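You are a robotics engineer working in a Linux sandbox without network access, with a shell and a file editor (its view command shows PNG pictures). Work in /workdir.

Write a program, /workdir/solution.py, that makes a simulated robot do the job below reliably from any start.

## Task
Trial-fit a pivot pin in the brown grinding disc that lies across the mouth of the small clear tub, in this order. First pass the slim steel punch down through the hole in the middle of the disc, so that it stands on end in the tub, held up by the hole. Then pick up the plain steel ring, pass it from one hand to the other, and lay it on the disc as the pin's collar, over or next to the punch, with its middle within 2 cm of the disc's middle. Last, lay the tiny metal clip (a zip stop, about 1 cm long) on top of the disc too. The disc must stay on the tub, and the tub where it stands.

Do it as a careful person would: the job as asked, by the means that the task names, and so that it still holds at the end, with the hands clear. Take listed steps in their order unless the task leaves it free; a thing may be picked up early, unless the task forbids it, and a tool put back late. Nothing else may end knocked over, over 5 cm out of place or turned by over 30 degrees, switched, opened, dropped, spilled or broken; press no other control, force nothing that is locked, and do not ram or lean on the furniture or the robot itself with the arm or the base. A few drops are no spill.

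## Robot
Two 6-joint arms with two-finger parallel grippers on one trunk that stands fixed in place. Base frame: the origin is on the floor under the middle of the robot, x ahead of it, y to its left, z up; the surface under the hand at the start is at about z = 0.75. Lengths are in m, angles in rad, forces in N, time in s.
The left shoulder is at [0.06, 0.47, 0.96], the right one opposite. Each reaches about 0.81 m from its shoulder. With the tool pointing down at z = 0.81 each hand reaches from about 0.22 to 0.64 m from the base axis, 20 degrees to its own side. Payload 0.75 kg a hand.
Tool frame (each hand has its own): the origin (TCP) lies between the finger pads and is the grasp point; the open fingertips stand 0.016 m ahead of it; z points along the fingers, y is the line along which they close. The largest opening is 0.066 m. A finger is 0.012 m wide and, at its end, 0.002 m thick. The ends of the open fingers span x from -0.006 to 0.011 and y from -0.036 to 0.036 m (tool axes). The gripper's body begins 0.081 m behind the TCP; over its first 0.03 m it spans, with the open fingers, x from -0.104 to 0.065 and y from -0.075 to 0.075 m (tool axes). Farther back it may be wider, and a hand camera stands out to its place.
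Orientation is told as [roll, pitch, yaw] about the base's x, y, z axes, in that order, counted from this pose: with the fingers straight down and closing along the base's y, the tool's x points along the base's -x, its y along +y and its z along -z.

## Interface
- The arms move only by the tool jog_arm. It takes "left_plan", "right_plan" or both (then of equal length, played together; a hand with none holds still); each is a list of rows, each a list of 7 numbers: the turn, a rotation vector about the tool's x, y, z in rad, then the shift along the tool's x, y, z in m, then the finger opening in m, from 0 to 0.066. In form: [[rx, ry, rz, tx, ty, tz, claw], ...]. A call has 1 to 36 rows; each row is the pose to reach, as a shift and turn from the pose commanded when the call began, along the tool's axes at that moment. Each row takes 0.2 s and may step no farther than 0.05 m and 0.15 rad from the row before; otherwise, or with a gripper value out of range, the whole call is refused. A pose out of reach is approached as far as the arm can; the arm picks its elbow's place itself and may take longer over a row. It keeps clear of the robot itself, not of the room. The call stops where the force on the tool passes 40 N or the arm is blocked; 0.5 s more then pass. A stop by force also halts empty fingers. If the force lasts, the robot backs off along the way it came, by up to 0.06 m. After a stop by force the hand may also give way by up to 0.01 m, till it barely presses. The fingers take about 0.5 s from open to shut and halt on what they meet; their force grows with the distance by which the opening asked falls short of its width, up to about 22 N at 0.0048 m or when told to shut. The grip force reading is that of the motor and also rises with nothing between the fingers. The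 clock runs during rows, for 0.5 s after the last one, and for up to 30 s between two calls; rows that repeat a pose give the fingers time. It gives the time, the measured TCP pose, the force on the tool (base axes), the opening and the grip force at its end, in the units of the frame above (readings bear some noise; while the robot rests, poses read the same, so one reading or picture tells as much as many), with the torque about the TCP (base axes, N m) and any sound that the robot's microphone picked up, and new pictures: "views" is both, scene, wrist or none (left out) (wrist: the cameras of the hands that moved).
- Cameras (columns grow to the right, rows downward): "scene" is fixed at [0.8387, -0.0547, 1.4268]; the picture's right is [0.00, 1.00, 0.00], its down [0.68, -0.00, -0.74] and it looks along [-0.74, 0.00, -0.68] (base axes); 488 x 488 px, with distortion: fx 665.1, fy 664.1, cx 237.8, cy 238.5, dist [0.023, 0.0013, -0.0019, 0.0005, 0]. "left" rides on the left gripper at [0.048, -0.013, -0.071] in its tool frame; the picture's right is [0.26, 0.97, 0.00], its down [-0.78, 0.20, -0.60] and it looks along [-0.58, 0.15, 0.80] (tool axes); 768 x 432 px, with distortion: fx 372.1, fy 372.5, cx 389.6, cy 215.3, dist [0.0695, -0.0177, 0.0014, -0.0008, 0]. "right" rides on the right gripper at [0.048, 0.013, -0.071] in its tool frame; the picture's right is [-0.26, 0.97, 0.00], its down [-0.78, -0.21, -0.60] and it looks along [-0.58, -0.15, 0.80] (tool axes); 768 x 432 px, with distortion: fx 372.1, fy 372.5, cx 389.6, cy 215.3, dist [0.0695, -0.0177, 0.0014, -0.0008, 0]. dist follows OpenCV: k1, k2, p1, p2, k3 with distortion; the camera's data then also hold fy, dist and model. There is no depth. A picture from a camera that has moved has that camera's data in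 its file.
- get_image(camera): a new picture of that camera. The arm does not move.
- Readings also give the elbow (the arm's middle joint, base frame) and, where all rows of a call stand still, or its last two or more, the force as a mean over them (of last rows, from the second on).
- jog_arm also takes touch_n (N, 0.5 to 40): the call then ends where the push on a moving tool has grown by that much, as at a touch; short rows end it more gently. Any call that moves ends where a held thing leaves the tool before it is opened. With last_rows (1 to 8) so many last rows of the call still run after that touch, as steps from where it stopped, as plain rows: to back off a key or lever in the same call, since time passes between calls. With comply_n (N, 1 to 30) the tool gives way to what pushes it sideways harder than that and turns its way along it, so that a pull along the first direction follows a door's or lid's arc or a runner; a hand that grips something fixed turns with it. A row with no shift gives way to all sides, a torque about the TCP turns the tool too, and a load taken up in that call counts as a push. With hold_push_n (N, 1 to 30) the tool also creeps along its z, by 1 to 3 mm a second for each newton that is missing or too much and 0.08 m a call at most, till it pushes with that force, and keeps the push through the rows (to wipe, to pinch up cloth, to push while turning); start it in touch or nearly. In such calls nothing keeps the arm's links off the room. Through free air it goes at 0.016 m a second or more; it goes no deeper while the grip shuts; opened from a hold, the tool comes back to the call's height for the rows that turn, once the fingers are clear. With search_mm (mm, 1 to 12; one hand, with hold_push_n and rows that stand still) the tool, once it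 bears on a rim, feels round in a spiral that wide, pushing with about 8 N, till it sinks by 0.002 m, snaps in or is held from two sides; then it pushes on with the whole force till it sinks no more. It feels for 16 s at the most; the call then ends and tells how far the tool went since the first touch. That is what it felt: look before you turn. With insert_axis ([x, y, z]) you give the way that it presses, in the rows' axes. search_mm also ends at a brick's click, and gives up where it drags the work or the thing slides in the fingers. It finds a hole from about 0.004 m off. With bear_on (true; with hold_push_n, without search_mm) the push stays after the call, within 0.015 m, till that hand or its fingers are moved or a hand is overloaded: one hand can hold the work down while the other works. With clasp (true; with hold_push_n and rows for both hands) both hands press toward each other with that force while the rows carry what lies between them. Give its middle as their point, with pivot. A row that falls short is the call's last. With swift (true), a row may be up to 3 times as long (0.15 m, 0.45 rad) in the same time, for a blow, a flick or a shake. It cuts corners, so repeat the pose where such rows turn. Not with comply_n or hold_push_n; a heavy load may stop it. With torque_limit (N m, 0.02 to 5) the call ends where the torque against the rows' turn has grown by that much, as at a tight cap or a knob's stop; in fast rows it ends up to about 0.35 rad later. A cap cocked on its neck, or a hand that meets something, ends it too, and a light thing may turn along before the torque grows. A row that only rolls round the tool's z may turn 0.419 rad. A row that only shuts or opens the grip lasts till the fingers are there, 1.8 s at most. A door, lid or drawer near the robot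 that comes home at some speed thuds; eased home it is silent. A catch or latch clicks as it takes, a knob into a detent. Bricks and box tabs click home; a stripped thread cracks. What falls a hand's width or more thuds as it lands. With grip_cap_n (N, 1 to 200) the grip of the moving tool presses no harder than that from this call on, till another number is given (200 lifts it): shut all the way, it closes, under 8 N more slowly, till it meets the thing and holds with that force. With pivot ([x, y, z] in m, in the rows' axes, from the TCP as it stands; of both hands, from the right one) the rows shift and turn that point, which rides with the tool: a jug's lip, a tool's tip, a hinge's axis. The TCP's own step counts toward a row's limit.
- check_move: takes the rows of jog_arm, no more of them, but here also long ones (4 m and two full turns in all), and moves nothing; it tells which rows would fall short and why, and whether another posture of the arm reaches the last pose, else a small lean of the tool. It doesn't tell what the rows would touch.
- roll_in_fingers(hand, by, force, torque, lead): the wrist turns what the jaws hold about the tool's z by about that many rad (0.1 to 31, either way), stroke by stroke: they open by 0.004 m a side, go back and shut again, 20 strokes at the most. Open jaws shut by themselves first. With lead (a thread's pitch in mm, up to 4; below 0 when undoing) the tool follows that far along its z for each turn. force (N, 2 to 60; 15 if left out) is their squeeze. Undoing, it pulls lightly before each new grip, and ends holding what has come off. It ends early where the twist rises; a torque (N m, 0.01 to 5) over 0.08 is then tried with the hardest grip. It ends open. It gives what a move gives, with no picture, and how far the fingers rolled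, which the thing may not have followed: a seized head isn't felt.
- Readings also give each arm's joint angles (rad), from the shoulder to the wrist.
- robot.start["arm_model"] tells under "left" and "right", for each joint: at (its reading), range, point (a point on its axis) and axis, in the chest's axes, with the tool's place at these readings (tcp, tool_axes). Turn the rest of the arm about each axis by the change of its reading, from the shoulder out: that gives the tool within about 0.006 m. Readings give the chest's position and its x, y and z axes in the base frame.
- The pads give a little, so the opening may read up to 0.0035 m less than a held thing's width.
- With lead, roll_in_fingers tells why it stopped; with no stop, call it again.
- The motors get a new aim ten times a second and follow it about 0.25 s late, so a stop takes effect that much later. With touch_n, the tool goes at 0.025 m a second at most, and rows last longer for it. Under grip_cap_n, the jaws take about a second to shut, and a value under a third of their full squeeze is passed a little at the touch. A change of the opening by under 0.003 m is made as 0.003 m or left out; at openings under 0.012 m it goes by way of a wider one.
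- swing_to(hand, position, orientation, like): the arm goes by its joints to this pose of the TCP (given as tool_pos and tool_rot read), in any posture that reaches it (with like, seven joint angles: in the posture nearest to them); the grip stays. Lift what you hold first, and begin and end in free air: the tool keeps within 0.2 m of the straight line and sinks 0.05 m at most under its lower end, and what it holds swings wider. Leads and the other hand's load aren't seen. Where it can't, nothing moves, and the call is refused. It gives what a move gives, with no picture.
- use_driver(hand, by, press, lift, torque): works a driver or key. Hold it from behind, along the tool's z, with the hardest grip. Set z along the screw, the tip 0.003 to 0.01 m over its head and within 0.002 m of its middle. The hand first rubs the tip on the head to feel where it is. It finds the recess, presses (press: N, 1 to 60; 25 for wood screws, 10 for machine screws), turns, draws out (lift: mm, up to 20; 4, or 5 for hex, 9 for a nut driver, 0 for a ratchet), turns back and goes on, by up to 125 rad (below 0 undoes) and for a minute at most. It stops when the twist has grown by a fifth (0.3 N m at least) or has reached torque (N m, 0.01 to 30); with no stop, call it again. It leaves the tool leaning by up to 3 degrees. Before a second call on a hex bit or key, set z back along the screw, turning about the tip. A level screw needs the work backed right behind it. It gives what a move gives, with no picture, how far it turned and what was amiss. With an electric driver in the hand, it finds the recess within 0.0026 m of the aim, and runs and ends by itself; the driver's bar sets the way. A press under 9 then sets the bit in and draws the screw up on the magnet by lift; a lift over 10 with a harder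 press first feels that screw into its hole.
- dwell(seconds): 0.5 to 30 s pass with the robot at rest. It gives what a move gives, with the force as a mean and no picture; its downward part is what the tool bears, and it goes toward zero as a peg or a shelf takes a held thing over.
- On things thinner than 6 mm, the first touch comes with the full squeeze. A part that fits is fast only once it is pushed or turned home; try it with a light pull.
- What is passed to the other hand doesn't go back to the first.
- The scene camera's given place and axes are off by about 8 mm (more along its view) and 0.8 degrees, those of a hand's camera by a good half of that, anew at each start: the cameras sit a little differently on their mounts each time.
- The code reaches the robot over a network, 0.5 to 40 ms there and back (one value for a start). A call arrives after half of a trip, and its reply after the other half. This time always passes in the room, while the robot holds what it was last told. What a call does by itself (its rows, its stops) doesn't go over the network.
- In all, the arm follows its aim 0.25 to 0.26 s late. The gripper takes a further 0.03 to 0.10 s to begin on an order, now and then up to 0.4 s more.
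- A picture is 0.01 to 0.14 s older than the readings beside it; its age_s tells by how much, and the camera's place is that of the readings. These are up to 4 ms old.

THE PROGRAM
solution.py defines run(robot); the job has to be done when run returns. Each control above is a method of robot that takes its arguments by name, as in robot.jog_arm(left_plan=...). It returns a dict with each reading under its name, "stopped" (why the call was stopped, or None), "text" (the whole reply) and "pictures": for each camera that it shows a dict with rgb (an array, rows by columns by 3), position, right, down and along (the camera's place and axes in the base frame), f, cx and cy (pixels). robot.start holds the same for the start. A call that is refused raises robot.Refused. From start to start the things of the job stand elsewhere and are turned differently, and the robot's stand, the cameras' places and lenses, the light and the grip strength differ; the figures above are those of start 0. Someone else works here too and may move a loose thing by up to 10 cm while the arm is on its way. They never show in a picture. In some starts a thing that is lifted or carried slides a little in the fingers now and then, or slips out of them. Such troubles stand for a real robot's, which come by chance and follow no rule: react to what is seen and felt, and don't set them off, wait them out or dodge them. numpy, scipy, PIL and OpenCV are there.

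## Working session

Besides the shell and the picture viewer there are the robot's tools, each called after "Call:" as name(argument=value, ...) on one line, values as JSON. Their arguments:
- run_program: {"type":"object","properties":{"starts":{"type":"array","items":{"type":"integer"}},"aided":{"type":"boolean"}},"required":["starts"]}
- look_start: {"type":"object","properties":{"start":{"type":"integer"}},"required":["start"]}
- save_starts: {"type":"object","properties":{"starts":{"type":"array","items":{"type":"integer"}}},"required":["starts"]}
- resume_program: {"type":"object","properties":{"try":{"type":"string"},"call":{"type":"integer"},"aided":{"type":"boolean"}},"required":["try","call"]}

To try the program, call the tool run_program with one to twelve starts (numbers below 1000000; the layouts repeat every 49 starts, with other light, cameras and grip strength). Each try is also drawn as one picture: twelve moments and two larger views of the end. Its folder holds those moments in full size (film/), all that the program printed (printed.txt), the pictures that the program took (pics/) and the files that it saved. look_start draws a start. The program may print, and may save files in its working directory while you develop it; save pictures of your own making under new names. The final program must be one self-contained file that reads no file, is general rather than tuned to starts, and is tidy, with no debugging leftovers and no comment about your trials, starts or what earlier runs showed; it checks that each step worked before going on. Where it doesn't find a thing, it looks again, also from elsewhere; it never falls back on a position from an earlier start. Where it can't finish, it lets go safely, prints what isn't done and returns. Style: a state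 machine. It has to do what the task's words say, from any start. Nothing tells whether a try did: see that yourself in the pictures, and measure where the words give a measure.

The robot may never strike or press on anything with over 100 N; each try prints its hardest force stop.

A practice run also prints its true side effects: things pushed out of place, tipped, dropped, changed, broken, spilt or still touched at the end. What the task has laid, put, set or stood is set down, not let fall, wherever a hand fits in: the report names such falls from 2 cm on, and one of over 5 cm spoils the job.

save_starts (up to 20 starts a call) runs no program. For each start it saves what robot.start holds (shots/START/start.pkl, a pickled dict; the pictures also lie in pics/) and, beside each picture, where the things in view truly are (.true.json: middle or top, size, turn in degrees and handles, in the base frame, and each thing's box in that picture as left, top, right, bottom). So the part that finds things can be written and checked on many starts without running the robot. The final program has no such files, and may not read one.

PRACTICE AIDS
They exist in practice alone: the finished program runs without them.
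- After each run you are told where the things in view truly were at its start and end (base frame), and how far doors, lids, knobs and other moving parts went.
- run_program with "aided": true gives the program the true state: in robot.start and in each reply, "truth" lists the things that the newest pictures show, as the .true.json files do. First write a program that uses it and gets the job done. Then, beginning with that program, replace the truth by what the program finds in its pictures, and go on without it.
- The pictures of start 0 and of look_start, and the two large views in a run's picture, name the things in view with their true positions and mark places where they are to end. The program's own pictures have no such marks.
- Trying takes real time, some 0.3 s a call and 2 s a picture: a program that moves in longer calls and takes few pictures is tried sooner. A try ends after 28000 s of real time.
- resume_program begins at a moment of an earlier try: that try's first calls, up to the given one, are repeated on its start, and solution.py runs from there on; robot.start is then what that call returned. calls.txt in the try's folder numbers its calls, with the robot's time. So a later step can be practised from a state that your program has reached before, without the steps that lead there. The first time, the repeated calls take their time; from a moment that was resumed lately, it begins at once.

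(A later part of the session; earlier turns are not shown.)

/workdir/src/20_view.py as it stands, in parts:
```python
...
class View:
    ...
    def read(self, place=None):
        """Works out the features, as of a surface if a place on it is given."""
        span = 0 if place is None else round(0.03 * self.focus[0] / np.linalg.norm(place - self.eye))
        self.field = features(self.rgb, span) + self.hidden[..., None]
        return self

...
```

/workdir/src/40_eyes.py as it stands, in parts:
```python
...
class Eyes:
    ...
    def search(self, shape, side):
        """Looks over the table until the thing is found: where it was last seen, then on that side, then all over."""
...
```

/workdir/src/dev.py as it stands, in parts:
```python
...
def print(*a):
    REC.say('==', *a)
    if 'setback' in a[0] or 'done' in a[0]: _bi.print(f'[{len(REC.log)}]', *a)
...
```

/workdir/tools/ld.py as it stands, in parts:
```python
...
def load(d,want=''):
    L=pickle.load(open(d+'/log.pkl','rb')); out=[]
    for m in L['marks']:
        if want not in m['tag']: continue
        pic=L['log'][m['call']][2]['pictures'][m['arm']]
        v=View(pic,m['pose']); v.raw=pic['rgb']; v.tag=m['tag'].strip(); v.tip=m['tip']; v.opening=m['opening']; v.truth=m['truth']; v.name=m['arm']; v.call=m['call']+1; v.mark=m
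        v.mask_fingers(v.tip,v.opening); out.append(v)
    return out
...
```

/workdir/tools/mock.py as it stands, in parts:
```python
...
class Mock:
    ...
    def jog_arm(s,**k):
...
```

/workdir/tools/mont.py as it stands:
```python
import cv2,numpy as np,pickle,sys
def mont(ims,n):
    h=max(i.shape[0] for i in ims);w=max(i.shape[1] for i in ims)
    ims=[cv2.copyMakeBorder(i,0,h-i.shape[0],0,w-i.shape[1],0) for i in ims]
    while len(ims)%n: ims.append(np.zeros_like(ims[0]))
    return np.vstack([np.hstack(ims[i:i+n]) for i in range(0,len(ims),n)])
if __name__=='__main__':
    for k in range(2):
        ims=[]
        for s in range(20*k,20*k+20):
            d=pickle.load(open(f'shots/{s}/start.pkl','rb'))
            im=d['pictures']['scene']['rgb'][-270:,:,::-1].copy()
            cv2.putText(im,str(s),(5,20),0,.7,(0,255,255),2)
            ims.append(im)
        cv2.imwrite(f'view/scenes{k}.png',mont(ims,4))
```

```bash
cd /workdir; for s in 1 2 8; do echo "--- $s"; grep -E "==|in hand|shut|TRUTH|line_up|pass_ring" runs/016_start$s/trace.txt | cut -c1-170 | head -70; done
```

```text
--- 1
  0     0 == prepare
 44   128 == fetch punch
 60   167 TRUTH steel punch [0.384, 0.03, 0.754] -> [0.389, 0.026, 0.754] -129.0 73
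 60   167 == setback: the left arm was stopped: stopped in row 7 (left hand): the held thing left the tool; the commanded pose is now the measured one
 60   167 == recover
 64   174 == inspect
 70   196 == fetch punch
 87   254 TRUTH steel punch [0.389, 0.026, 0.754] -> [0.392, 0.024, 0.754] -141.0 97
 87   254   shut right 6.7 tip [368.   10.5 753.5] drift [-0.3 -0.5  0.5]
 88   258   in hand punch [26.1  0.1  4.3] believed [23.5  0.   5. ] open 6.7
 88   258 == fit punch
 99   285   line_up punch 0.37 at [ 365.7 -107.9  843.6] moved [ 3.5  0.2 -2.6] [0.  0.4 0.2] err [-3.3  2.1 -0.4]
112   305 TRUTH steel punch [0.366, -0.11, 0.823] -> [0.365, -0.11, 0.793] -9.0 90
113   306 TRUTH steel punch [0.365, -0.11, 0.793] -> [0.368, -0.11, 0.786] -7.0 86
115   311 == inspect
120   327 == fetch ring
138   374 TRUTH steel ring [0.473, 0.102, 0.752] -> [0.474, 0.1, 0.752] 121.0 0
138   374   shut left 21.8 tip [470.3 104.  753. ] drift [-0.  -0.5  0.3]
139   378   in hand ring [0.4 0.4 1.1] believed [-0.7  0.   1.4] open 21.8
139   378 == pass ring
140   386   in hand ring [ 0.3  1.8 -1.2] believed [-0.7  0.   1.4] open 21.8
147   399   pass_ring ring 0.59 at [459.5 -85.5 885.2] moved [-0.4  0.3 -2.1] [-0.5  3.1 -0. ] err [-3.5  2.5  1.2]
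152   409   shut right 22.1 tip [459.1 -78.5 886.7] drift [-0.1  0.1  0.3]
153   410   in hand ring [-2.  -0.7 -7.4] believed [-1.3  0.  -7.2] open 22.1
155   415 == lay ring
158   429 TRUTH steel ring [0.464, -0.089, 0.886] -> [0.342, -0.113, 0.804] 49.0 180
158   429   in hand ring [  9.4 -26.   45.2] believed [-1.3  0.  -7.2] open 0.9
158   429 == setback: the right arm was stopped: stopped in row 26 (right hand): the held thing left the tool; the commanded pose is now the measured one
158   429 == recover
159   431   shut right 0.9 tip [ 366.1 -106.   848.7] drift [-0.2 -0.2 -0.2]
162   435 == inspect
170   457 == fetch ring
186   498   shut right 22.1 tip [ 339.1 -109.3  803.4] drift [-0.1  0.1  0.3]
187   500   in hand ring [-0.4  0.7  0.1] believed [-0.3  0.  -1.3] open 22.0
187   500 == lay ring
188   507   in hand ring [ 1.4 -0.8 -0.1] believed [-0.3  0.  -1.3] open 21.8
189   511   in hand ring [-2.  -7.7 36.3] believed [-0.3  0.  -1.3] open 0.0
189   511 == setback: the right arm was stopped: stopped in row 14 (right hand): the held thing left the tool; the commanded pose is now the measured one
189   511 == recover
190   512   shut right 0.0 tip [ 365.1 -106.7  847.6] drift [-0.2 -0.3  0.2]
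193   516 == inspect
201   537 == fetch ring
257   744 == setback: the ring is not to be found
257   744 == recover
257   744 == recover
257   744 == recover
257   744 == finish
258   749 == not done: ring, clip
--- 2
  0     0 == prepare
 44   139 == fetch punch
 57   170   shut left 6.7 tip [437.2 217.3 754.4] drift [ 0.8 -0.5  0.4]
 58   173   in hand punch [22.1 -1.8  8.8] believed [22.4  0.   9.2] open 6.7
 58   173 == fit punch
 59   180   in hand punch [23.6  0.1  9.3] believed [22.4  0.   9.2] open 6.7
 67   201   line_up punch 0.39 at [496.5 -52.8 849.1] moved [ 0.8  0.7 -0.3] [-0.  -3.  -0.1] err [-2.5  8.2  1.1]
 78   220 TRUTH steel punch [0.498, -0.06, 0.821] -> [0.499, -0.059, 0.787] -123.0 90
 79   221 TRUTH steel punch [0.499, -0.059, 0.787] -> [0.498, -0.062, 0.786] -122.0 91
 81   226 == inspect
 87   246 == fetch ring
106   292   shut left 22.2 tip [594.9 253.6 753. ] drift [ 0.3 -0.1  0.8]
107   296   in hand ring [0.1 0.7 0.9] believed [1.5 0.  1.2] open 22.2
107   296 == pass ring
109   306 TRUTH steel ring [0.468, -0.035, 0.878] -> [0.465, -0.096, 0.752] 7.0 0
109   306   in hand ring [ -59.2 -111.4   52.4] believed [1.5 0.  1.2] open 0.0
109   306 == setback: the left arm was stopped: stopped in row 6 (left hand): the held thing left the tool; the commanded pose is now the measured one
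109   306 == recover
110   308   shut left 0.0 tip [469.4 -48.9 882.5] drift [-0.1  0.   0. ]
114   312 == inspect
120   337 == fetch ring
180   558 == setback: the ring is not to be found
180   558 == recover
180   558 == inspect
184   570 == fetch ring
251   844 == setback: the ring is not to be found
251   844 == recover
251   844 == recover
251   844 == recover
251   844 == finish
252   849 == not done: ring, clip
--- 8
  0     0 == prepare
 44   130 == fetch punch
 60   167   shut left 6.6 tip [464.3 163.4 755. ] drift [ 0.8 -1.1  0.8]
 61   170   in hand punch [22.1 -0.2  8. ] believed [22.   0.   9.8] open 6.6
 61   170 == fit punch
 68   193   line_up punch 0.40 at [422.7 -60.1 846.8] moved [ 1.3  0.2 -2.9] [0.  0.5 0.1] err [ 3.7 -2.1 -0.2]
 74   205 TRUTH steel punch [0.418, -0.059, 0.824] -> [0.416, -0.06, 0.791] 73.0 91
 75   206 TRUTH steel punch [0.416, -0.06, 0.791] -> [0.418, -0.058, 0.786] 61.0 95
 77   211 == inspect
 83   229 == fetch ring
 98   270   shut left 21.7 tip [577.9 165.6 754.8] drift [ 0.5 -0.1  0.9]
 99   274   in hand ring [4.8 0.9 1.3] believed [2.4 0.  2.6] open 21.7
 99   274 == pass ring
100   281 TRUTH steel ring [0.572, 0.171, 0.839] -> [0.464, -0.097, 0.752] -5.0 180
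100   281   in hand ring [  1.5 121.4  83.9] believed [2.4 0.  2.6] open 0.0
100   281 == setback: the left arm was stopped: stopped in row 20 (left hand): the held thing left the tool; the commanded pose is now the measured one
100   281 == recover
101   282   shut left 0.0 tip [500.4 -66.7 892.5] drift [ 0.1 -0.   0.2]
104   286 == inspect
110   309 == fetch ring
122   342 == setback: no hand can get at the ring
122   342 == recover
123   346 == inspect
127   357 == fetch ring
140   399 == setback: no hand can get at the ring
140   399 == recover
141   403 == inspect
145   414 == fetch ring
203   608 == setback: the ring is not to be found
203   608 == recover
203   608 == inspect
207   620 == recover
208   622 == recover
209   623 == recover
209   623 == finish
210   630 == not done: ring, clip
```

View /workdir/runs/016_start2/film.png

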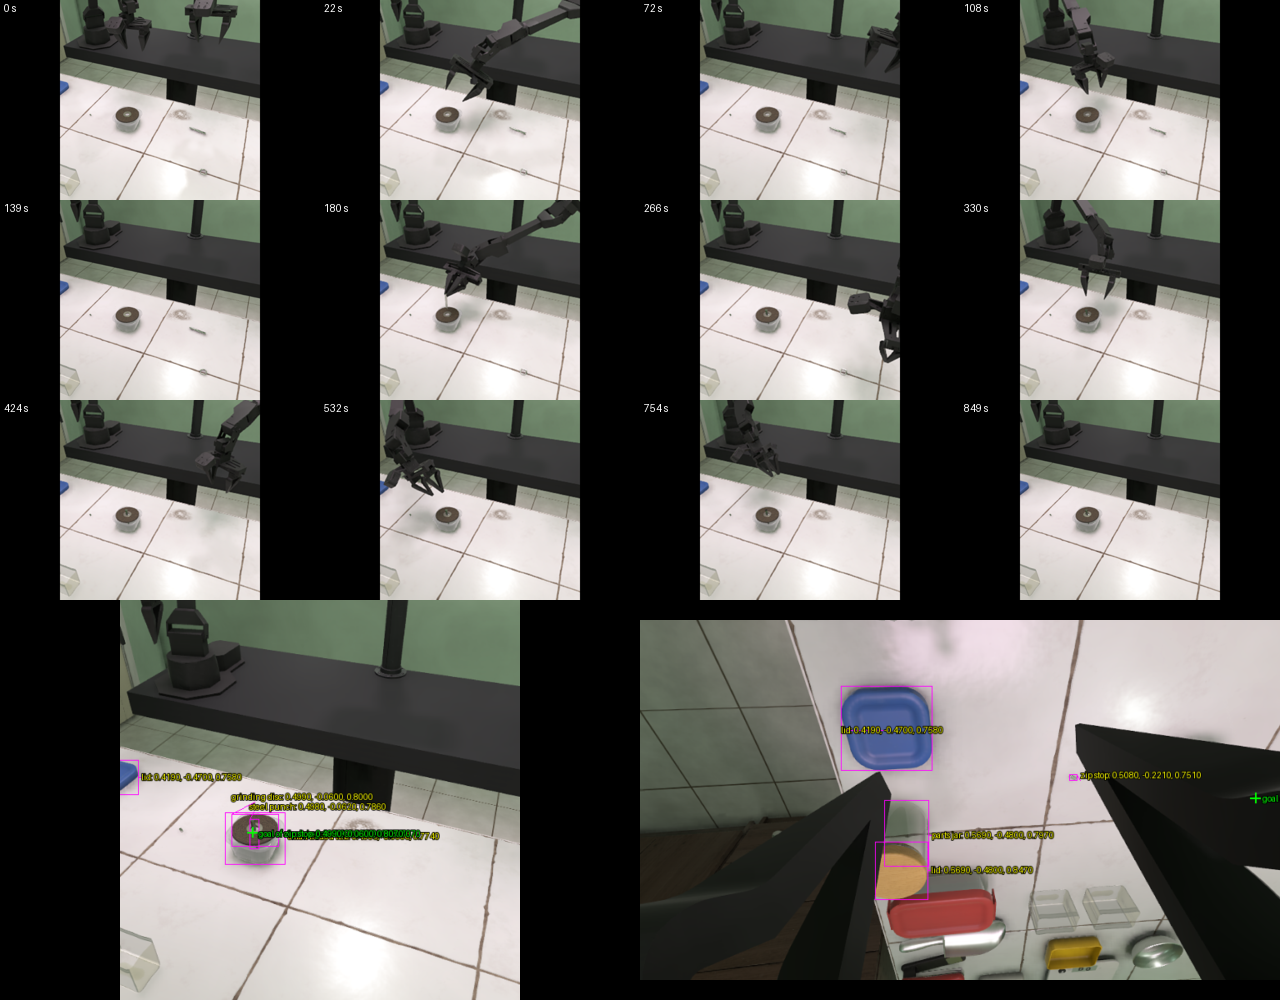

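```bash
cd /workdir; cat tools/ld.py | head -40; cat > tools/grips.py <<'EOF'
import glob,re,sys
for d in sorted(glob.glob('runs/0[1-9]*_start*')):
    try: L=open(d+'/trace.txt').read().split('\n')
    except: continue
    st=None
    for i,l in enumerate(L):
        if '==' in l and 'setback' not in l: st=l.split('== ')[1]
        if 'grasp' in l: g=l
        if 'lower' in l: lo=l
        if ' shut ' in l and st==sys.argv[1]:
            nxt=[x for x in L[i+1:] if 'setback' in x or '== inspect' in x or ' shut ' in x][:1]
            z=re.search(r"z \[(.*?)\]",g).group(1).split()
            print(d[5:], l[9:].strip(), '| gz',z[2], '|', re.sub(r'\s+',' ',lo[9:])[7:], '|', 'LOST %d'%(int(nxt[0][4:9])-int(l[4:9])) if nxt and 'left the tool' in nxt[0] else '')
EOF
python3 tools/grips.py "fetch ring"
```

```text
import pickle,sys,os,time,glob
sys.path.insert(0,'/workdir/tools')
from mont import mont
for f in sorted(os.listdir('/workdir/src')):
    if f[:2].isdigit(): exec(compile(open('/workdir/src/'+f).read(),'/workdir/src/'+f,'exec'))
np.set_printoptions(suppress=True,linewidth=200,precision=2)
def mm(v): return np.round(np.asarray(v)*1e3,1)
def load(d,want=''):
    L=pickle.load(open(d+'/log.pkl','rb')); out=[]
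    for m in L['marks']:
        if want not in m['tag']: continue
        pic=L['log'][m['call']][2]['pictures'][m['arm']]
        v=View(pic,m['pose']); v.raw=pic['rgb']; v.tag=m['tag'].strip(); v.tip=m['tip']; v.opening=m['opening']; v.truth=m['truth']; v.name=m['arm']; v.call=m['call']+1; v.mark=m
        v.mask_fingers(v.tip,v.opening); out.append(v)
    return out
def crop(v,P,half,zoom,marks=(),gain=1.):
    c=np.int32(np.round(v.project(P))); im=cv2.copyMakeBorder(v.raw[...,::-1],half+300,half+300,half+300,half+300,0); c=np.clip(c,-250,[1000,700])
    im=im[c[1]+300:c[1]+300+2*half,c[0]+300:c[0]+300+2*half]; im=cv2.resize(np.uint8(np.clip(im*gain,0,255)),None,fx=zoom,fy=zoom,interpolation=cv2.INTER_CUBIC)
    for pts,col in marks:
        for u in v.project(pts): cv2.circle(im,tuple(np.int32(np.round(((u-c+half+.5)*zoom-.5)*16))),16,col,-1,cv2.LINE_AA,4)
    return im
def label(im,t): cv2.putText(im,t,(2,12),0,.42,(0,0,255),1); return im
def register(v):
    """shift the view so that the disc is at its true place"""
    D=np.r_[v.truth['grinding disc']['centre'][:2],DISC_TOP]; f=find_disc(v,D)
    if f is not None: v.pose=shifted(v.pose,D-f[:3,3])
    return D
011_start0 shut left 21.2 tip [408.2 110.5 752.2] drift [-0.   0.9  0.2] | gz -1. | left [-0.6 -0.1 2.9] [-0. 0. -0.2] [3.0, -3.7, 12.2] | 
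011_start1 shut left 21.1 tip [469.2 105.  753.3] drift [ 0.1 -0.6  0.4] | gz -1. | left [ 0.4 -0.5 3.7] [-0. -0.2 -0.3] [-21.0, 18.0, 7.9] | 
011_start13 shut left 20.8 tip [610.8 108.8 756.1] drift [ 0.3 -0.9  0.3] | gz -0.85 | left [ 0.5 -0.4 3.8] [-0. -0.3 -0.1] [-0.7, 0.4, 10.3] | 
011_start9 shut left 21.1 tip [564.2 237.1 752.7] drift [1.1 0.4 0.7] | gz -1. | left [-1.2 -0.4 2.2] [-0. 0.3 -0. ] [-7.2, 3.0, 9.3] | 
011_start9 shut right 21.1 tip [ 468.7 -238.8  752.2] drift [ 0.5 -0.6  0.1] | gz -1. | right [-0.4 -0.5 3.1] [-0.1 0.1 0.2] [-11.1, -7.4, 11.6] | 
012_start2 shut left 21.5 tip [596.1 252.3 752.9] drift [ 0.3 -0.1  0.4] | gz -0.98 | left [ 0.7 -0.7 2.2] [ 0. 0. -0.1] [-19.8, 8.6, 7.4] | LOST 3
012_start2 shut left 21.5 tip [585.2 216.9 752.8] drift [ 0.5 -0.   0.3] | gz -0.98 | left [-0. 0.2 2.2] [-0.1 0.1 0.2] [-18.8, 7.4, 6.9] | 
012_start3 shut left 20.9 tip [504.1 195.1 752. ] drift [ 0.  -0.1  0.2] | gz -1. | left [ 0.6 -0. 2.7] [-0. -0.1 0.3] [-13.4, 8.5, 8.4] | 
012_start4 shut left 21.5 tip [472.8 112.2 752.2] drift [ 0.4 -0.1 -0.5] | gz -1. | left [-0.2 0.2 3.5] [ 0. -0.2 -0.1] [-6.6, 6.8, 9.6] | LOST 10
012_start4 shut right 21.5 tip [389.1 -54.7 751.6] drift [-0.1  0.5  0.1] | gz -1. | right [0.2 0.1 2.3] [0.1 0.1 0. ] [2.1, 2.5, 11.4] | 
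012_start4 shut right 21.5 tip [ 490.9 -282.3  751.3] drift [-0.  -0.3  0.3] | gz -1. | right [1.3 0.1 2.1] [-0.1 -0.3 0.1] [-7.2, -3.8, 7.4] | 
012_start4 shut right 21.5 tip [ 489.  -280.7  751.4] drift [0.5 0.9 0.3] | gz -1. | right [-1. -0.4 2.2] [-0.1 0.2 0.5] [-5.0, -2.1, 11.4] | 
012_start5 shut left 21.1 tip [494.1 152.  751.2] drift [-0.3  0.1 -0. ] | gz -1. | left [ 0. -0. 2.2] [ 0.1 -0.2 -0.1] [-2.1, 0.8, 8.0] | 
012_start6 shut left 21.6 tip [492.  302.5 751.9] drift [0.2 0.  0.1] | gz -1. | left [1.2 0.3 3.1] [ 0.1 -0.3 -0.3] [1.6, -0.8, 11.7] | 
012_start7 shut left 21.6 tip [567.7 233.3 753.9] drift [0.4 0.  0.1] | gz -0.99 | left [-0.7 -0.1 3.7] [-0. -0.1 -0.2] [-6.4, 3.4, 8.9] | 
013_start16 shut left 21.3 tip [486.5 138.5 751.5] drift [-0.2  0.3  0.1] | gz -1. | left [-0.4 1.4 2.4] [0.1 0.2 0.1] [-17.6, 14.1, 6.2] | LOST 12
013_start17 shut left 21.4 tip [505.5 175.9 753. ] drift [ 0.9 -0.5  0. ] | gz -1. | left [-0.1 -0.4 2.7] [-0.1 -0. 0. ] [1.1, 0.3, 7.2] | 
013_start17 shut right 21.1 tip [289.4  41.9 752.2] drift [0.1 0.2 0.3] | gz -1. | right [-0.7 1. 3. ] [0. 0.1 0.1] [-8.3, -19.0, 5.7] | 
013_start33 shut left 21.3 tip [585.3 245.2 752.7] drift [ 0.2 -0.1  0.1] | gz -0.99 | left [ 1.7 -0.4 3.1] [-0.4 -0.5 0.1] [6.0, -2.7, 11.8] | 
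013_start4 shut left 21.5 tip [471.1 111.4 753.2] drift [ 0.4 -0.2  0.5] | gz -1. | left [-0.4 -0.3 3.6] [ 0.2 0. -0.3] [-7.8, 6.2, 8.7] | LOST 12
013_start4 shut right 21.0 tip [314.9  89.5 755.5] drift [0.6 2.1 1. ] | gz -0.91 | right [0.4 0.7 2.9] [-0.1 -0.1 0.4] [-11.6, -22.8, 10.5] | 
015_start16 shut left 21.6 tip [486.4 138.  751.2] drift [-0.7  0.6 -0.3] | gz -1. | left [-0.1 0.4 2.4] [ 0. -0.1 -0.1] [1.7, -2.7, 8.8] | 
015_start4 shut left 22.2 tip [475.7 109.  752.8] drift [ 0.2 -0.4 -0.2] | gz -1. | left [ 2.3 -1.5 3.8] [-0.3 -0.6 -0.3] [-16.2, 13.9, 6.0] | 
016_start0 shut left 22.0 tip [411.7 109.4 752. ] drift [-0.6  1.3  0. ] | gz -1. | left [ 3.4 -1.6 3.3] [-0.5 -0.5 0.2] [-0.8, 0.9, 5.6] | 
016_start1 shut left 21.8 tip [470.3 104.  753. ] drift [-0.  -0.5  0.3] | gz -1. | left [ 1.3 -1.2 3.5] [-0.4 -0.3 -0.1] [8.5, -7.2, 10.3] | 
016_start1 shut right 22.1 tip [ 339.1 -109.3  803.4] drift [-0.1  0.1  0.3] | gz -1. | right [0.2 0.4 3.5] [ 0.1 -0.2 -0. ] [-11.6, -13.1, 5.8] | LOST 13
016_start10 shut left 21.7 tip [552.7 236.5 751.7] drift [-0.  -0.4  0.3] | gz -1. | left [ 0.5 -1. 2.3] [-0.1 0. -0.2] [-15.3, 8.7, 6.9] | 
016_start11 shut left 21.5 tip [519.   93.  754.6] drift [-0.1 -0.3  0.4] | gz -0.96 | left [ 2.2 -2.7 4.1] [-0.6 -0.3 -0.1] [-1.4, 0.3, 5.5] | 
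016_start12 shut left 21.8 tip [475.4  65.8 754.4] drift [ 1.  -0.8  0.5] | gz -0.98 | left [-0.1 -0.3 3.5] [-0.1 -0.1 0. ] [-16.1, 15.0, 8.6] | 
016_start2 shut left 22.2 tip [594.9 253.6 753. ] drift [ 0.3 -0.1  0.8] | gz -0.98 | left [-0.3 0.4 2.2] [-0.1 0.2 0.3] [-21.4, 7.4, 7.3] | LOST 14
016_start8 shut left 21.7 tip [577.9 165.6 754.8] drift [ 0.5 -0.1  0.9] | gz -0.96 | left [-0.6 0.8 3.4] [ 0.2 0.2 -0.1] [-22.0, 12.7, 11.9] | LOST 11
016_start9 shut left 21.5 tip [566.7 235.  753.4] drift [ 0.2 -0.1  0.3] | gz -1. | left [ 2.5 -2.1 3.6] [-0.6 -0.7 0. ] [-2.0, 1.0, 4.4] | 
```

```bash
cd /workdir; cat > tools/ringlog.py <<'EOF'
import pickle,sys,numpy as np
from scipy.spatial.transform import Rotation
d,a,b=sys.argv[1],int(sys.argv[2]),int(sys.argv[3])
L=pickle.load(open(d+'/log.pkl','rb'))['log']
for i in range(a-1,b):
    n,kw,r=L[i]
    if n!='jog_arm': continue
    arm='left' if 'left_plan' in kw else 'right'; rows=np.array(kw[arm+'_plan'])
    t=[x for x in r.get('truth',[]) if x['name']=='steel ring']
    R=Rotation.from_euler('xyz',r[arm+'_tool_rot']).as_matrix()@np.diag([-1,1,-1.])
    st=np.diff(np.vstack([np.zeros(7),rows]),axis=0)
    print(i+1,'%.1f'%r['time'],arm,len(rows),'maxstep %.0fmm %.2f'%(1e3*np.linalg.norm(st[:,3:6],axis=1).max(),np.linalg.norm(st[:,:3],axis=1).max()),'open',r['left_opening'],r['right_opening'],'F',r['left_gripper_force'],r['right_gripper_force'],'toolz tilt %.0f'%np.degrees(np.arccos(-R[2,2])),'y tilt %.0f'%np.degrees(np.arcsin(R[2,1])),t and (t[0]['centre'],t[0].get('tilt'),t[0].get('yaw')), r.get('sound'))
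EOF
python3 tools/ringlog.py runs/016_start2 104 110; echo; python3 tools/ringlog.py runs/016_start8 96 101; echo;  python3 tools/ringlog.py runs/016_start1 137 159; echo; python3 tools/ringlog.py runs/016_start1 185 190; python3 - <<'EOF'
import pickle
L=pickle.load(open('/workdir/runs/016_start2/log.pkl','rb'))['log']
print(L[108][2]['text'][:900])
EOF
```

```text
104 288.1 left 8 maxstep 4mm 0.01 open 0.038 0.066 F 0.0 0.0 toolz tilt 14 y tilt -4 ([0.598, 0.246, 0.752], 0, -72.0) None
105 289.0 left 2 maxstep 15mm 0.02 open 0.038 0.066 F 0.2 0.0 toolz tilt 14 y tilt -4 ([0.598, 0.246, 0.752], 0, -72.0) None
106 291.8 left 8 maxstep 0mm 0.00 open 0.0222 0.066 F 6.7 0.1 toolz tilt 14 y tilt -4 ([0.598, 0.246, 0.752], 0, -72.0) None
107 295.7 left 17 maxstep 14mm 0.02 open 0.0222 0.066 F 6.6 0.1 toolz tilt 14 y tilt -4 ([0.598, 0.248, 0.839], 0, -72.0) None
108 303.8 left 32 maxstep 29mm 0.12 open 0.0222 0.066 F 6.4 0.1 toolz tilt 78 y tilt 41 ([0.468, -0.035, 0.878], 84, 18.0) None
109 306.0 left 8 maxstep 5mm 0.13 open 0.0 0.066 F 3.7 0.1 toolz tilt 87 y tilt 66 ([0.465, -0.096, 0.752], 0, 7.0) None
110 307.5 left 5 maxstep 0mm 0.00 open 0.0 0.066 F 3.4 0.1 toolz tilt 87 y tilt 66 ([0.465, -0.096, 0.752], 0, 7.0) None

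96 266.7 left 8 maxstep 25mm 0.04 open 0.0374 0.0661 F 0.1 0.0 toolz tilt 14 y tilt 2 ([0.571, 0.17, 0.752], 0, -139.0) None
97 267.6 left 2 maxstep 19mm 0.02 open 0.0374 0.0661 F 0.1 0.0 toolz tilt 14 y tilt 2 ([0.571, 0.17, 0.752], 0, -139.0) None
98 270.4 left 8 maxstep 0mm 0.00 open 0.0217 0.0661 F 6.9 0.0 toolz tilt 14 y tilt 2 ([0.572, 0.17, 0.752], 0, -142.0) None
99 274.3 left 17 maxstep 12mm 0.02 open 0.0217 0.0661 F 6.8 0.0 toolz tilt 14 y tilt 2 ([0.572, 0.171, 0.839], 0, -142.0) None
100 281.0 left 32 maxstep 26mm 0.12 open 0.0 0.0661 F 17.4 0.0 toolz tilt 66 y tilt -63 ([0.464, -0.097, 0.752], 180, -5.0) None
101 282.5 left 5 maxstep 0mm 0.00 open 0.0 0.0661 F 17.8 0.1 toolz tilt 66 y tilt -63 ([0.464, -0.097, 0.752], 180, -5.0) None

137 371.6 left 2 maxstep 18mm 0.03 open 0.038 0.0659 F 0.0 0.1 toolz tilt 4 y tilt 3 ([0.473, 0.102, 0.752], 0, 119.0) None
138 374.5 left 8 maxstep 0mm 0.00 open 0.0218 0.0659 F 5.6 0.1 toolz tilt 4 y tilt 4 ([0.474, 0.1, 0.752], 0, 121.0) None
139 378.4 left 17 maxstep 13mm 0.02 open 0.0218 0.0659 F 5.7 0.1 toolz tilt 4 y tilt 4 ([0.474, 0.101, 0.838], 0, 121.0) None
140 386.4 left 32 maxstep 27mm 0.13 open 0.0218 0.0659 F 5.8 0.1 toolz tilt 89 y tilt -75 ([0.445, -0.093, 0.885], 91, 173.0) None
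141 387.7 left 4 maxstep 9mm 0.09 open 0.0218 0.0659 F 5.7 0.0 toolz tilt 91 y tilt -84 ([0.462, -0.088, 0.883], 92, 32.0) None
142 388.7 left 2 maxstep 18mm 0.03 open 0.0218 0.0659 F 5.7 0.0 toolz tilt 91 y tilt -84 ([0.462, -0.088, 0.882], 92, 31.0) None
143 395.6 right 32 maxstep 17mm 0.10 open 0.0218 0.0659 F 5.9 0.1 toolz tilt 86 y tilt 14 ([0.462, -0.088, 0.883], 92, 32.0) None
144 397.1 right 5 maxstep 15mm 0.03 open 0.0218 0.0659 F 5.7 0.2 toolz tilt 86 y tilt 14 ([0.462, -0.088, 0.884], 92, 32.0) None
146 399.1 right 7 maxstep 13mm 0.02 open 0.0218 0.0659 F 5.9 0.0 toolz tilt 86 y tilt 14 ([0.463, -0.088, 0.884], 92, 32.0) None
148 401.8 right 3 maxstep 0mm 0.00 open 0.0218 0.0398 F 5.2 0.1 toolz tilt 86 y tilt 14 ([0.463, -0.088, 0.884], 92, 32.0) None
149 403.7 right 7 maxstep 15mm 0.02 open 0.0218 0.0398 F 5.4 0.2 toolz tilt 87 y tilt 14 ([0.463, -0.088, 0.884], 92, 33.0) None
150 405.4 right 6 maxstep 15mm 0.03 open 0.0218 0.0398 F 5.7 0.0 toolz tilt 87 y tilt 15 ([0.463, -0.089, 0.885], 92, 33.0) None
151 406.4 right 2 maxstep 9mm 0.01 open 0.0218 0.0398 F 5.5 0.1 toolz tilt 87 y tilt 15 ([0.463, -0.089, 0.885], 92, 33.0) None
152 409.2 right 8 maxstep 0mm 0.00 open 0.0218 0.0221 F 5.1 7.9 toolz tilt 87 y tilt 15 ([0.463, -0.088, 0.885], 92, 33.0) None
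153 410.5 left 3 maxstep 0mm 0.00 open 0.0358 0.0221 F 0.1 7.4 toolz tilt 91 y tilt -84 ([0.463, -0.089, 0.885], 92, 33.0) None
154 413.2 left 11 maxstep 13mm 0.02 open 0.0358 0.0221 F 0.1 8.2 toolz tilt 91 y tilt -84 ([0.463, -0.089, 0.886], 92, 33.0) None
155 414.6 left 3 maxstep 0mm 0.00 open 0.0659 0.0221 F 0.1 7.6 toolz tilt 91 y tilt -84 ([0.463, -0.089, 0.886], 92, 33.0) None
156 422.4 left 36 maxstep 21mm 0.09 open 0.0659 0.0221 F 0.1 8.1 toolz tilt 0 y tilt -0 ([0.464, -0.089, 0.886], 92, 33.0) None
157 423.3 left 2 maxstep 1mm 0.01 open 0.0659 0.0221 F 0.0 7.8 toolz tilt 0 y tilt -0 ([0.464, -0.089, 0.886], 92, 33.0) None
158 429.4 right 26 maxstep 24mm 0.11 open 0.0659 0.0009 F 0.0 0.0 toolz tilt 1 y tilt 1 ([0.342, -0.113, 0.804], 180, 49.0) None
159 430.9 right 5 maxstep 0mm 0.00 open 0.0659 0.0009 F 0.1 0.0 toolz tilt 1 y tilt 1 ([0.342, -0.113, 0.804], 180, 49.0) None

185 494.8 right 2 maxstep 11mm 0.02 open 0.0659 0.0391 F 0.2 0.0 toolz tilt 2 y tilt 1 ([0.343, -0.112, 0.804], 180, 48.0) None
186 497.7 right 8 maxstep 0mm 0.00 open 0.0659 0.0221 F 0.0 7.7 toolz tilt 2 y tilt 1 ([0.343, -0.112, 0.804], 180, 48.0) None
187 499.8 right 8 maxstep 11mm 0.02 open 0.0659 0.022 F 0.0 7.2 toolz tilt 2 y tilt 1 ([0.344, -0.111, 0.839], 180, 44.0) None
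188 507.0 right 32 maxstep 17mm 0.13 open 0.0659 0.0218 F 0.1 6.2 toolz tilt 2 y tilt -1 ([0.358, -0.113, 0.846], 180, -121.0) None
189 510.7 right 20 maxstep 1mm 0.13 open 0.0659 0.0 F 0.2 5.5 toolz tilt 1 y tilt 1 ([0.366, -0.115, 0.811], 127, 149.0) None
190 512.2 right 5 maxstep 0mm 0.00 open 0.0659 0.0 F 0.1 4.8 toolz tilt 1 y tilt 1 ([0.366, -0.115, 0.811], 127, 149.0) None
time: 306.0
left_tool_pos: [0.487, -0.0296, 0.8911]
left_tool_rot: [1.512, 0.419, 3.091]
left_wrist_force: [0.4, -0.1, 0.3]
left_wrist_torque: [0.09, 0.03, 0.09]
left_opening: 0.0
left_gripper_force: 3.7
left_joint angles: [0.607, 0.983, 0.0, 1.211, 1.89, 1.073, 2.032]
left_elbow: [0.2922, 0.3091, 1.0769]
right_tool_pos: [0.3171, -0.4017, 1.0462]
right_tool_rot: [0.002, -0.002, 0.251]
right_wrist_force: [1.8, 0.4, 1.7]
right_wrist_torque: [-0.13, 0.34, -0.06]
right_opening: 0.066
right_gripper_force: 0.1
right_joint angles: [0.257, -0.307, 0.0, 1.937, 0.002, 1.51, 0.003]
right_elbow: [0.0269, -0.479, 1.264]
left joints allow a turn about the tool's z of: [5.061, -0.873]
chest position: [-0.0, -0.0, 0.9599]
chest axes: [[1.0, 0.0, 0.0], [0.0, 1.0, 0.0], [0.0, 0.0, 1.0]]
stopped in row 6 (left hand): the held thing left the tool; the commanded pose is now the measured one
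```

```bash
cd /workdir; for s in 0 10 11 12; do grep -E "== pass ring" runs/016_start$s/trace.txt; done; cat > exp/shake.py <<'EOF'
import numpy as np
from scipy.spatial.transform import Rotation as R
def run(robot):
    def go(rotvec, shift, n):
        rows=[[*(np.array(rotvec)*k/n),*(np.array(shift)*k/n),0.0] for k in range(1,n+1)]
        r=robot.jog_arm(left_plan=rows)
        t=[x for x in r.get('truth',[]) if x['name']=='steel ring']
        return r,t
    go([0,0,0],[0,0,-0.04],4)
    out=[]
    for rep in range(8):
        for rv,sh,n in (([0,0,1.3],[0,0,0],10),([0,0,-2.6],[0,0,0],20),([0,0,1.3],[0,0,0],10),([0.6,0,0],[0,0,-.03],5),([-0.6,0,0],[0,0,0.03],5),([0,0,0],[0,.08,0],3),([0,0,0],[0,-.08,0],3)):
            r,t=go(rv,sh,n)
            if r['stopped']:
                print('stopped',rep,rv,r['time'],r['stopped']); print(out); return
        out.append((r['time'],r['left_opening'],t and t[0].get('tilt')))
    print(out)
EOF
cp exp/shake.py solution.py
```

```text
107   283 == pass ring
145   373 == pass ring
109   308 == pass ring
102   279 == pass ring
```

Call:
resume_program(try="016_start0", call=107, aided=true)

```text
start 0: the program ran to its end; ended at 298 s after 6 calls; force stops 0; side effects: steel ring was dropped, not set down; picture: runs/017_start0/film.png
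truly, at the start (base frame, m): steel punch middle [0.304, 0.108, 0.754], turned 30.0 degrees; small lidded tub middle [0.383, -0.06, 0.774], turned -90.0 degrees; steel ring middle [0.415, 0.11, 0.752], turned -171.0 degrees; grinding disc middle [0.383, -0.06, 0.8], turned -90.0 degrees; zip stop middle [0.414, -0.269, 0.751], turned 134.0 degrees; lid middle [0.453, -0.48, 0.847], turned -90.0 degrees; left lid clip middle [0.613, -0.338, 0.798], turned to -0.0 degrees (shut 0.0, open 100.0); parts jar middle [0.453, -0.48, 0.797], turned -90.0 degrees; lid middle [0.303, -0.47, 0.758], turned -90.0 degrees; lid middle [0.613, -0.425, 0.809], turned -90.0 degrees; clip-lid box middle [0.613, -0.425, 0.78], turned -90.0 degrees
truly, at the end (base frame, m): steel punch middle [0.383, -0.062, 0.786], turned -67.0 degrees; small lidded tub middle [0.383, -0.06, 0.774], turned -90.0 degrees; steel ring middle [0.414, 0.097, 0.752], turned -172.0 degrees; grinding disc middle [0.383, -0.06, 0.8], turned -90.0 degrees; zip stop middle [0.414, -0.269, 0.751], turned 134.0 degrees; lid middle [0.453, -0.48, 0.847], turned -90.0 degrees; lid middle [0.303, -0.47, 0.758], turned -90.0 degrees; parts jar middle [0.453, -0.48, 0.797], turned -90.0 degrees; lid middle [0.613, -0.425, 0.809], turned -90.0 degrees; left lid clip middle [0.613, -0.338, 0.798], turned to -0.0 degrees (shut 0.0, open 100.0); right lid clip middle [0.613, -0.512, 0.798], turned to -0.0 degrees (shut 0.0, open 100.0); clip-lid box middle [0.613, -0.425, 0.78], turned -90.0 degrees; open gusset bag middle [0.74, -0.11, 0.778]
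truly, parts that move: left lid clip turns from 0 (shut) to 100 (open) degrees: -0 at the start, -0 to -0 on the way, -0 at the end; right lid clip turns from 0 (shut) to 100 (open) degrees: -0 at the start, -0 to -0 on the way, -0 at the end
stopped 0 [-0.6, 0, 0] 297.7 stopped in row 5 (left hand): the held thing left the tool; the commanded pose is now the measured one
[]
```

Call:
resume_program(try="016_start12", call=102, aided=true)

```text
start 12: the program ran to its end; ended at 302 s after 10 calls; force stops 0; side effects: steel ring was dropped, not set down; picture: runs/018_start12/film.png
truly, at the start (base frame, m): steel punch middle [0.416, 0.164, 0.754], turned -97.0 degrees; small lidded tub middle [0.41, -0.092, 0.774], turned -90.0 degrees; steel ring middle [0.466, 0.071, 0.752], turned 38.0 degrees; grinding disc middle [0.41, -0.092, 0.8], turned -90.0 degrees; zip stop middle [0.35, -0.249, 0.751], turned -162.0 degrees; lid middle [0.48, -0.512, 0.847], turned -90.0 degrees; lid middle [0.33, -0.502, 0.758], turned -90.0 degrees; left lid clip middle [0.64, -0.37, 0.798], turned to -0.0 degrees (shut 0.0, open 100.0); parts jar middle [0.48, -0.512, 0.797], turned -90.0 degrees
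truly, at the end (base frame, m): steel punch middle [0.41, -0.089, 0.786], turned 104.0 degrees; small lidded tub middle [0.41, -0.092, 0.774], turned -90.0 degrees; steel ring middle [0.422, 0.023, 0.752], turned -108.0 degrees; grinding disc middle [0.41, -0.092, 0.8], turned -90.0 degrees; zip stop middle [0.35, -0.249, 0.751], turned -162.0 degrees; lid middle [0.48, -0.512, 0.847], turned -90.0 degrees; lid middle [0.33, -0.502, 0.758], turned -90.0 degrees; parts jar middle [0.48, -0.512, 0.797], turned -90.0 degrees; open gusset bag middle [0.74, -0.11, 0.778]; lid middle [0.64, -0.457, 0.809], turned -90.0 degrees; left lid clip middle [0.64, -0.37, 0.798], turned to -0.0 degrees (shut 0.0, open 100.0); open gusset bag middle [0.74, -0.22, 0.778]; clip-lid box middle [0.64, -0.457, 0.78], turned -90.0 degrees; right lid clip middle [0.64, -0.544, 0.798], turned to -0.0 degrees (shut 0.0, open 100.0)
truly, parts that move: left lid clip turns from 0 (shut) to 100 (open) degrees: -0 at the start, -0 to -0 on the way, -0 at the end; right lid clip turns from 0 (shut) to 100 (open) degrees: -0 at the start, -0 to -0 on the way, -0 at the end
stopped 1 [0, 0, -2.6] 301.8 stopped in row 18 (left hand): the held thing left the tool; the commanded pose is now the measured one
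[(294.8, 0.0218, 1)]
```

```bash
cd /workdir; cat > exp/shake.py <<'EOF'
import numpy as np, pickle
def run(robot):
    pics=[]
    def go(rotvec, shift, n):
        rows=[[*(np.array(rotvec)*k/n),*(np.array(shift)*k/n),0.0] for k in range(1,n+1)]
        r=robot.jog_arm(left_plan=rows,views='wrist')
        t=[x for x in r.get('truth',[]) if x['name']=='steel ring']
        pics.append((str(rotvec)+str(shift),r['time'],r['left_opening'],r['pictures']['left']['rgb'],t))
        return r,t
    go([0,0,0],[0,0,-0.04],4)
    try:
      for rep in range(4):
        for rv,sh,n in (([0,0,1.3],[0,0,0],10),([0,0,-1.3],[0,0,0],10),([0,0,-1.3],[0,0,0],10),([0,0,1.3],[0,0,0],10),([0.6,0,0],[0,0,-.03],5),([-0.6,0,0],[0,0,0.03],5),([0,0,0],[0,.08,0],3),([0,0,0],[0,-.08,0],3)):
            r,t=go(rv,sh,n)
            if r['stopped']:
                print('stopped',rep,rv,r['time'],r['stopped']); return
    finally:
        pickle.dump(pics,open('pics.pkl','wb'))
EOF
cp exp/shake.py solution.py
cat > tools/shk.py <<'EOF'
import pickle,sys,cv2,numpy as np
P=pickle.load(open(sys.argv[1]+'/pics.pkl','rb'))
ims=[]
for n,t,o,rgb,tr in P[:int(sys.argv[2]) if len(sys.argv)>2 else 24]:
    im=cv2.resize(np.ascontiguousarray(rgb[130:250,300:450,::-1]),None,fx=1.7,fy=1.7,interpolation=cv2.INTER_CUBIC)
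    cv2.putText(im,n.replace(' ',''),(2,12),0,.4,(0,0,255),1); cv2.putText(im,'%.1f %.1f %s'%(t,o*1e3,tr and tr[0].get('tilt')),(2,26),0,.4,(0,0,255),1); ims.append(im)
while len(ims)%5: ims.append(ims[0]*0)
cv2.imwrite('view/m.png',np.vstack([np.hstack(ims[i:i+5]) for i in range(0,len(ims),5)]))
EOF
```

```text
(no output)
```

Call:
resume_program(try="016_start12", call=102, aided=true)

```text
start 12: the program ran to its end; ended at 286 s after 3 calls; force stops 0; side effects: steel ring was dropped, not set down; picture: runs/019_start12/film.png
truly, at the start (base frame, m): steel punch middle [0.416, 0.164, 0.754], turned -97.0 degrees; small lidded tub middle [0.41, -0.092, 0.774], turned -90.0 degrees; steel ring middle [0.466, 0.071, 0.752], turned 38.0 degrees; grinding disc middle [0.41, -0.092, 0.8], turned -90.0 degrees; zip stop middle [0.35, -0.249, 0.751], turned -162.0 degrees; lid middle [0.48, -0.512, 0.847], turned -90.0 degrees; lid middle [0.33, -0.502, 0.758], turned -90.0 degrees; left lid clip middle [0.64, -0.37, 0.798], turned to -0.0 degrees (shut 0.0, open 100.0); parts jar middle [0.48, -0.512, 0.797], turned -90.0 degrees
truly, at the end (base frame, m): steel punch middle [0.41, -0.089, 0.786], turned 104.0 degrees; small lidded tub middle [0.41, -0.092, 0.774], turned -90.0 degrees; grinding disc middle [0.41, -0.092, 0.8], turned -90.0 degrees; zip stop middle [0.35, -0.249, 0.751], turned -162.0 degrees; lid middle [0.48, -0.512, 0.847], turned -90.0 degrees; lid middle [0.33, -0.502, 0.758], turned -90.0 degrees; parts jar middle [0.48, -0.512, 0.797], turned -90.0 degrees; open gusset bag middle [0.74, -0.11, 0.778]; lid middle [0.64, -0.457, 0.809], turned -90.0 degrees; left lid clip middle [0.64, -0.37, 0.798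], turned to -0.0 degrees (shut 0.0, open 100.0); open gusset bag middle [0.74, -0.22, 0.778]; clip-lid box middle [0.64, -0.457, 0.78], turned -90.0 degrees; right lid clip middle [0.64, -0.544, 0.798], turned to -0.0 degrees (shut 0.0, open 100.0)
truly, parts that move: left lid clip turns from 0 (shut) to 100 (open) degrees: -0 at the start, -0 to -0 on the way, -0 at the end; right lid clip turns from 0 (shut) to 100 (open) degrees: -0 at the start, -0 to -0 on the way, -0 at the end
stopped 0 [0, 0, -1.3] 285.6 stopped in row 10 (left hand): the held thing left the tool; the commanded pose is now the measured one
```

```bash
cd /workdir; python3 - <<'EOF'
import pickle,cv2,numpy as np
P=pickle.load(open('runs/019_start12/pics.pkl','rb'))
ims=[cv2.resize(np.ascontiguousarray(p[3][120:340,270:490,::-1]),None,fx=2,fy=2,interpolation=cv2.INTER_CUBIC) for p in P]
cv2.imwrite('view/m.png',np.hstack(ims))
for p in P: print(p[0],p[1],p[2],p[4] and (p[4][0]['centre'],p[4][0]['tilt'],p[4][0]['yaw']))
EOF
```

```text
[0, 0, 0][0, 0, -0.04] 280.1 0.0218 ([0.462, 0.075, 0.878], 1, 38.0)
[0, 0, 1.3][0, 0, 0] 282.6 0.0218 ([0.47, 0.077, 0.883], 16, -36.0)
[0, 0, -1.3][0, 0, 0] 285.6 0.0078 ([0.575, 0.543, 0.767], 91, 101.0)
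```

View /workdir/view/m.png

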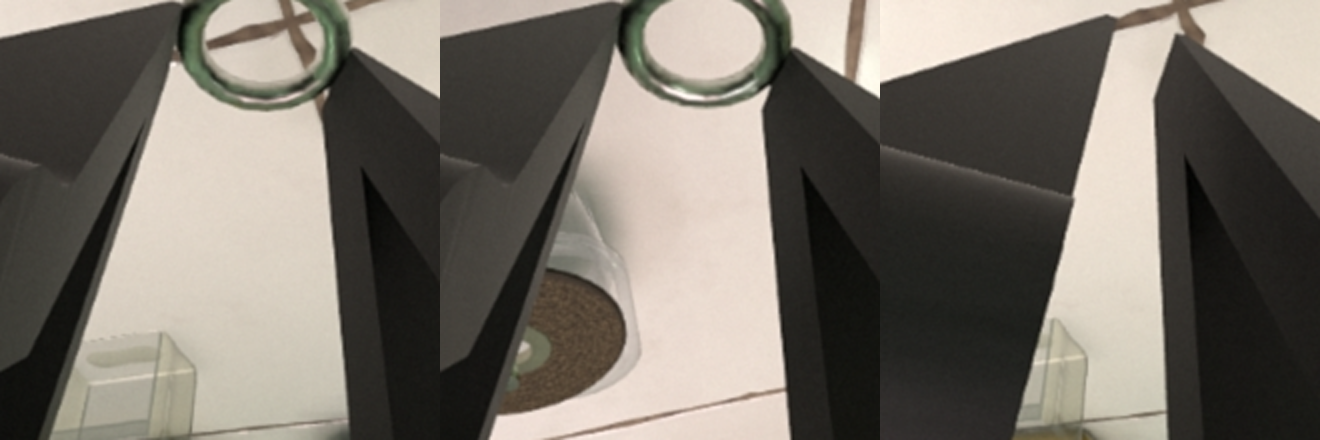

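```bash
cd /workdir; grep -n -A8 -E "== lay ring" runs/016_start12/trace.txt | cut -c1-150; sed -i 's/left_plan/right_plan/; s/left_opening/right_opening/; s/\[.left.\]/["right"]/; s/range(4)/range(3)/; s/\[0,0,-0.04\],4/[0,0,-0.08],6/' exp/shake.py; cp exp/shake.py solution.py; sed -i 's/rgb\[130:250,300:450/rgb[70:220,310:460/' tools/shk.py; sed -n 118,128p runs/016_start12/calls.txt | cut -c1-120
```

```text
45:118   316 == lay ring
46-122   332   settle right [-0.2  0.  -0.4] [-0.2 -0.1  0.1] q [0.79 0.69 1.23 0.07 1.25 1.88]
47-124   341   in hand ring [ 2.1 -0.1 -6.5] believed [ 0.9  0.  -7.4] open 22.1
48-125   341   disc study_disc left (array([ 0.6, -1.3, -0.6]), array([ 4.6, -2.9, -0.6])) slope 0.60
49-127   349   disc study_disc left (array([ 0.7, -0. , -0.1]), array([ 5.3, -2.9, -0.7])) slope 0.58
50-127   349   line_up ring 0.40 at [412.7 -88.1 842. ] moved [-0.  -0.5  0.4] [ 0.7 -6.3 -0. ] err [ 4.7 -2.1  1. ]
51-127   349   punch_head head of the punch 0.42 at [414.1 -90.6 817.9] moved [-0.4  4.2 -0.5] [ 0.  -0.7 -5.2] err [ 4.1 -1.6 31.9]
52-128   353   settle right [ 0.4 -0.6 -0.7] [-0.4  0.   0.1] q [0.81 0.62 1.36 0.01 1.1  1.92]
53-130   356   settle right [0.5 0.1 0.4] [-0.1  0.1 -0.1] q [0.81 0.65 1.38 0.02 1.05 1.92]
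118 315.6 s jog_arm
119 323.2 s jog_arm
120 324.7 s jog_arm
121 330.2 s jog_arm
122 331.8 s jog_arm
123 332.6 s jog_arm
124 340.8 s jog_arm
125 340.9 s get_image
126 349.0 s jog_arm
127 349.0 s get_image
128 352.8 s jog_arm
```

Call:
resume_program(try="016_start12", call=123, aided=true)

```text
start 12: the program ran to its end; ended at 379 s after 25 calls; force stops 0; side effects: none; picture: runs/020_start12/film.png
truly, at the start (base frame, m): steel punch middle [0.416, 0.164, 0.754], turned -97.0 degrees; small lidded tub middle [0.41, -0.092, 0.774], turned -90.0 degrees; steel ring middle [0.466, 0.071, 0.752], turned 38.0 degrees; grinding disc middle [0.41, -0.092, 0.8], turned -90.0 degrees; zip stop middle [0.35, -0.249, 0.751], turned -162.0 degrees; lid middle [0.48, -0.512, 0.847], turned -90.0 degrees; lid middle [0.33, -0.502, 0.758], turned -90.0 degrees; left lid clip middle [0.64, -0.37, 0.798], turned to -0.0 degrees (shut 0.0, open 100.0); parts jar middle [0.48, -0.512, 0.797], turned -90.0 degrees
truly, at the end (base frame, m): steel punch middle [0.41, -0.089, 0.786], turned 104.0 degrees; small lidded tub middle [0.41, -0.092, 0.774], turned -90.0 degrees; steel ring middle [0.461, 0.114, 0.752], turned 28.0 degrees; grinding disc middle [0.41, -0.092, 0.8], turned -90.0 degrees; zip stop middle [0.35, -0.249, 0.751], turned -162.0 degrees; open gusset bag middle [0.74, -0.11, 0.778]; open gusset bag middle [0.74, -0.22, 0.778]
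truly, parts that move: left lid clip turns from 0 (shut) to 100 (open) degrees: -0 at the start, -0 to -0 on the way, -0 at the end; right lid clip turns from 0 (shut) to 100 (open) degrees: -0 at the start, -0 to -0 on the way, -0 at the end
```

```bash
cd /workdir; python3 tools/shk.py runs/020_start12 25
```

```text
(no output)
```

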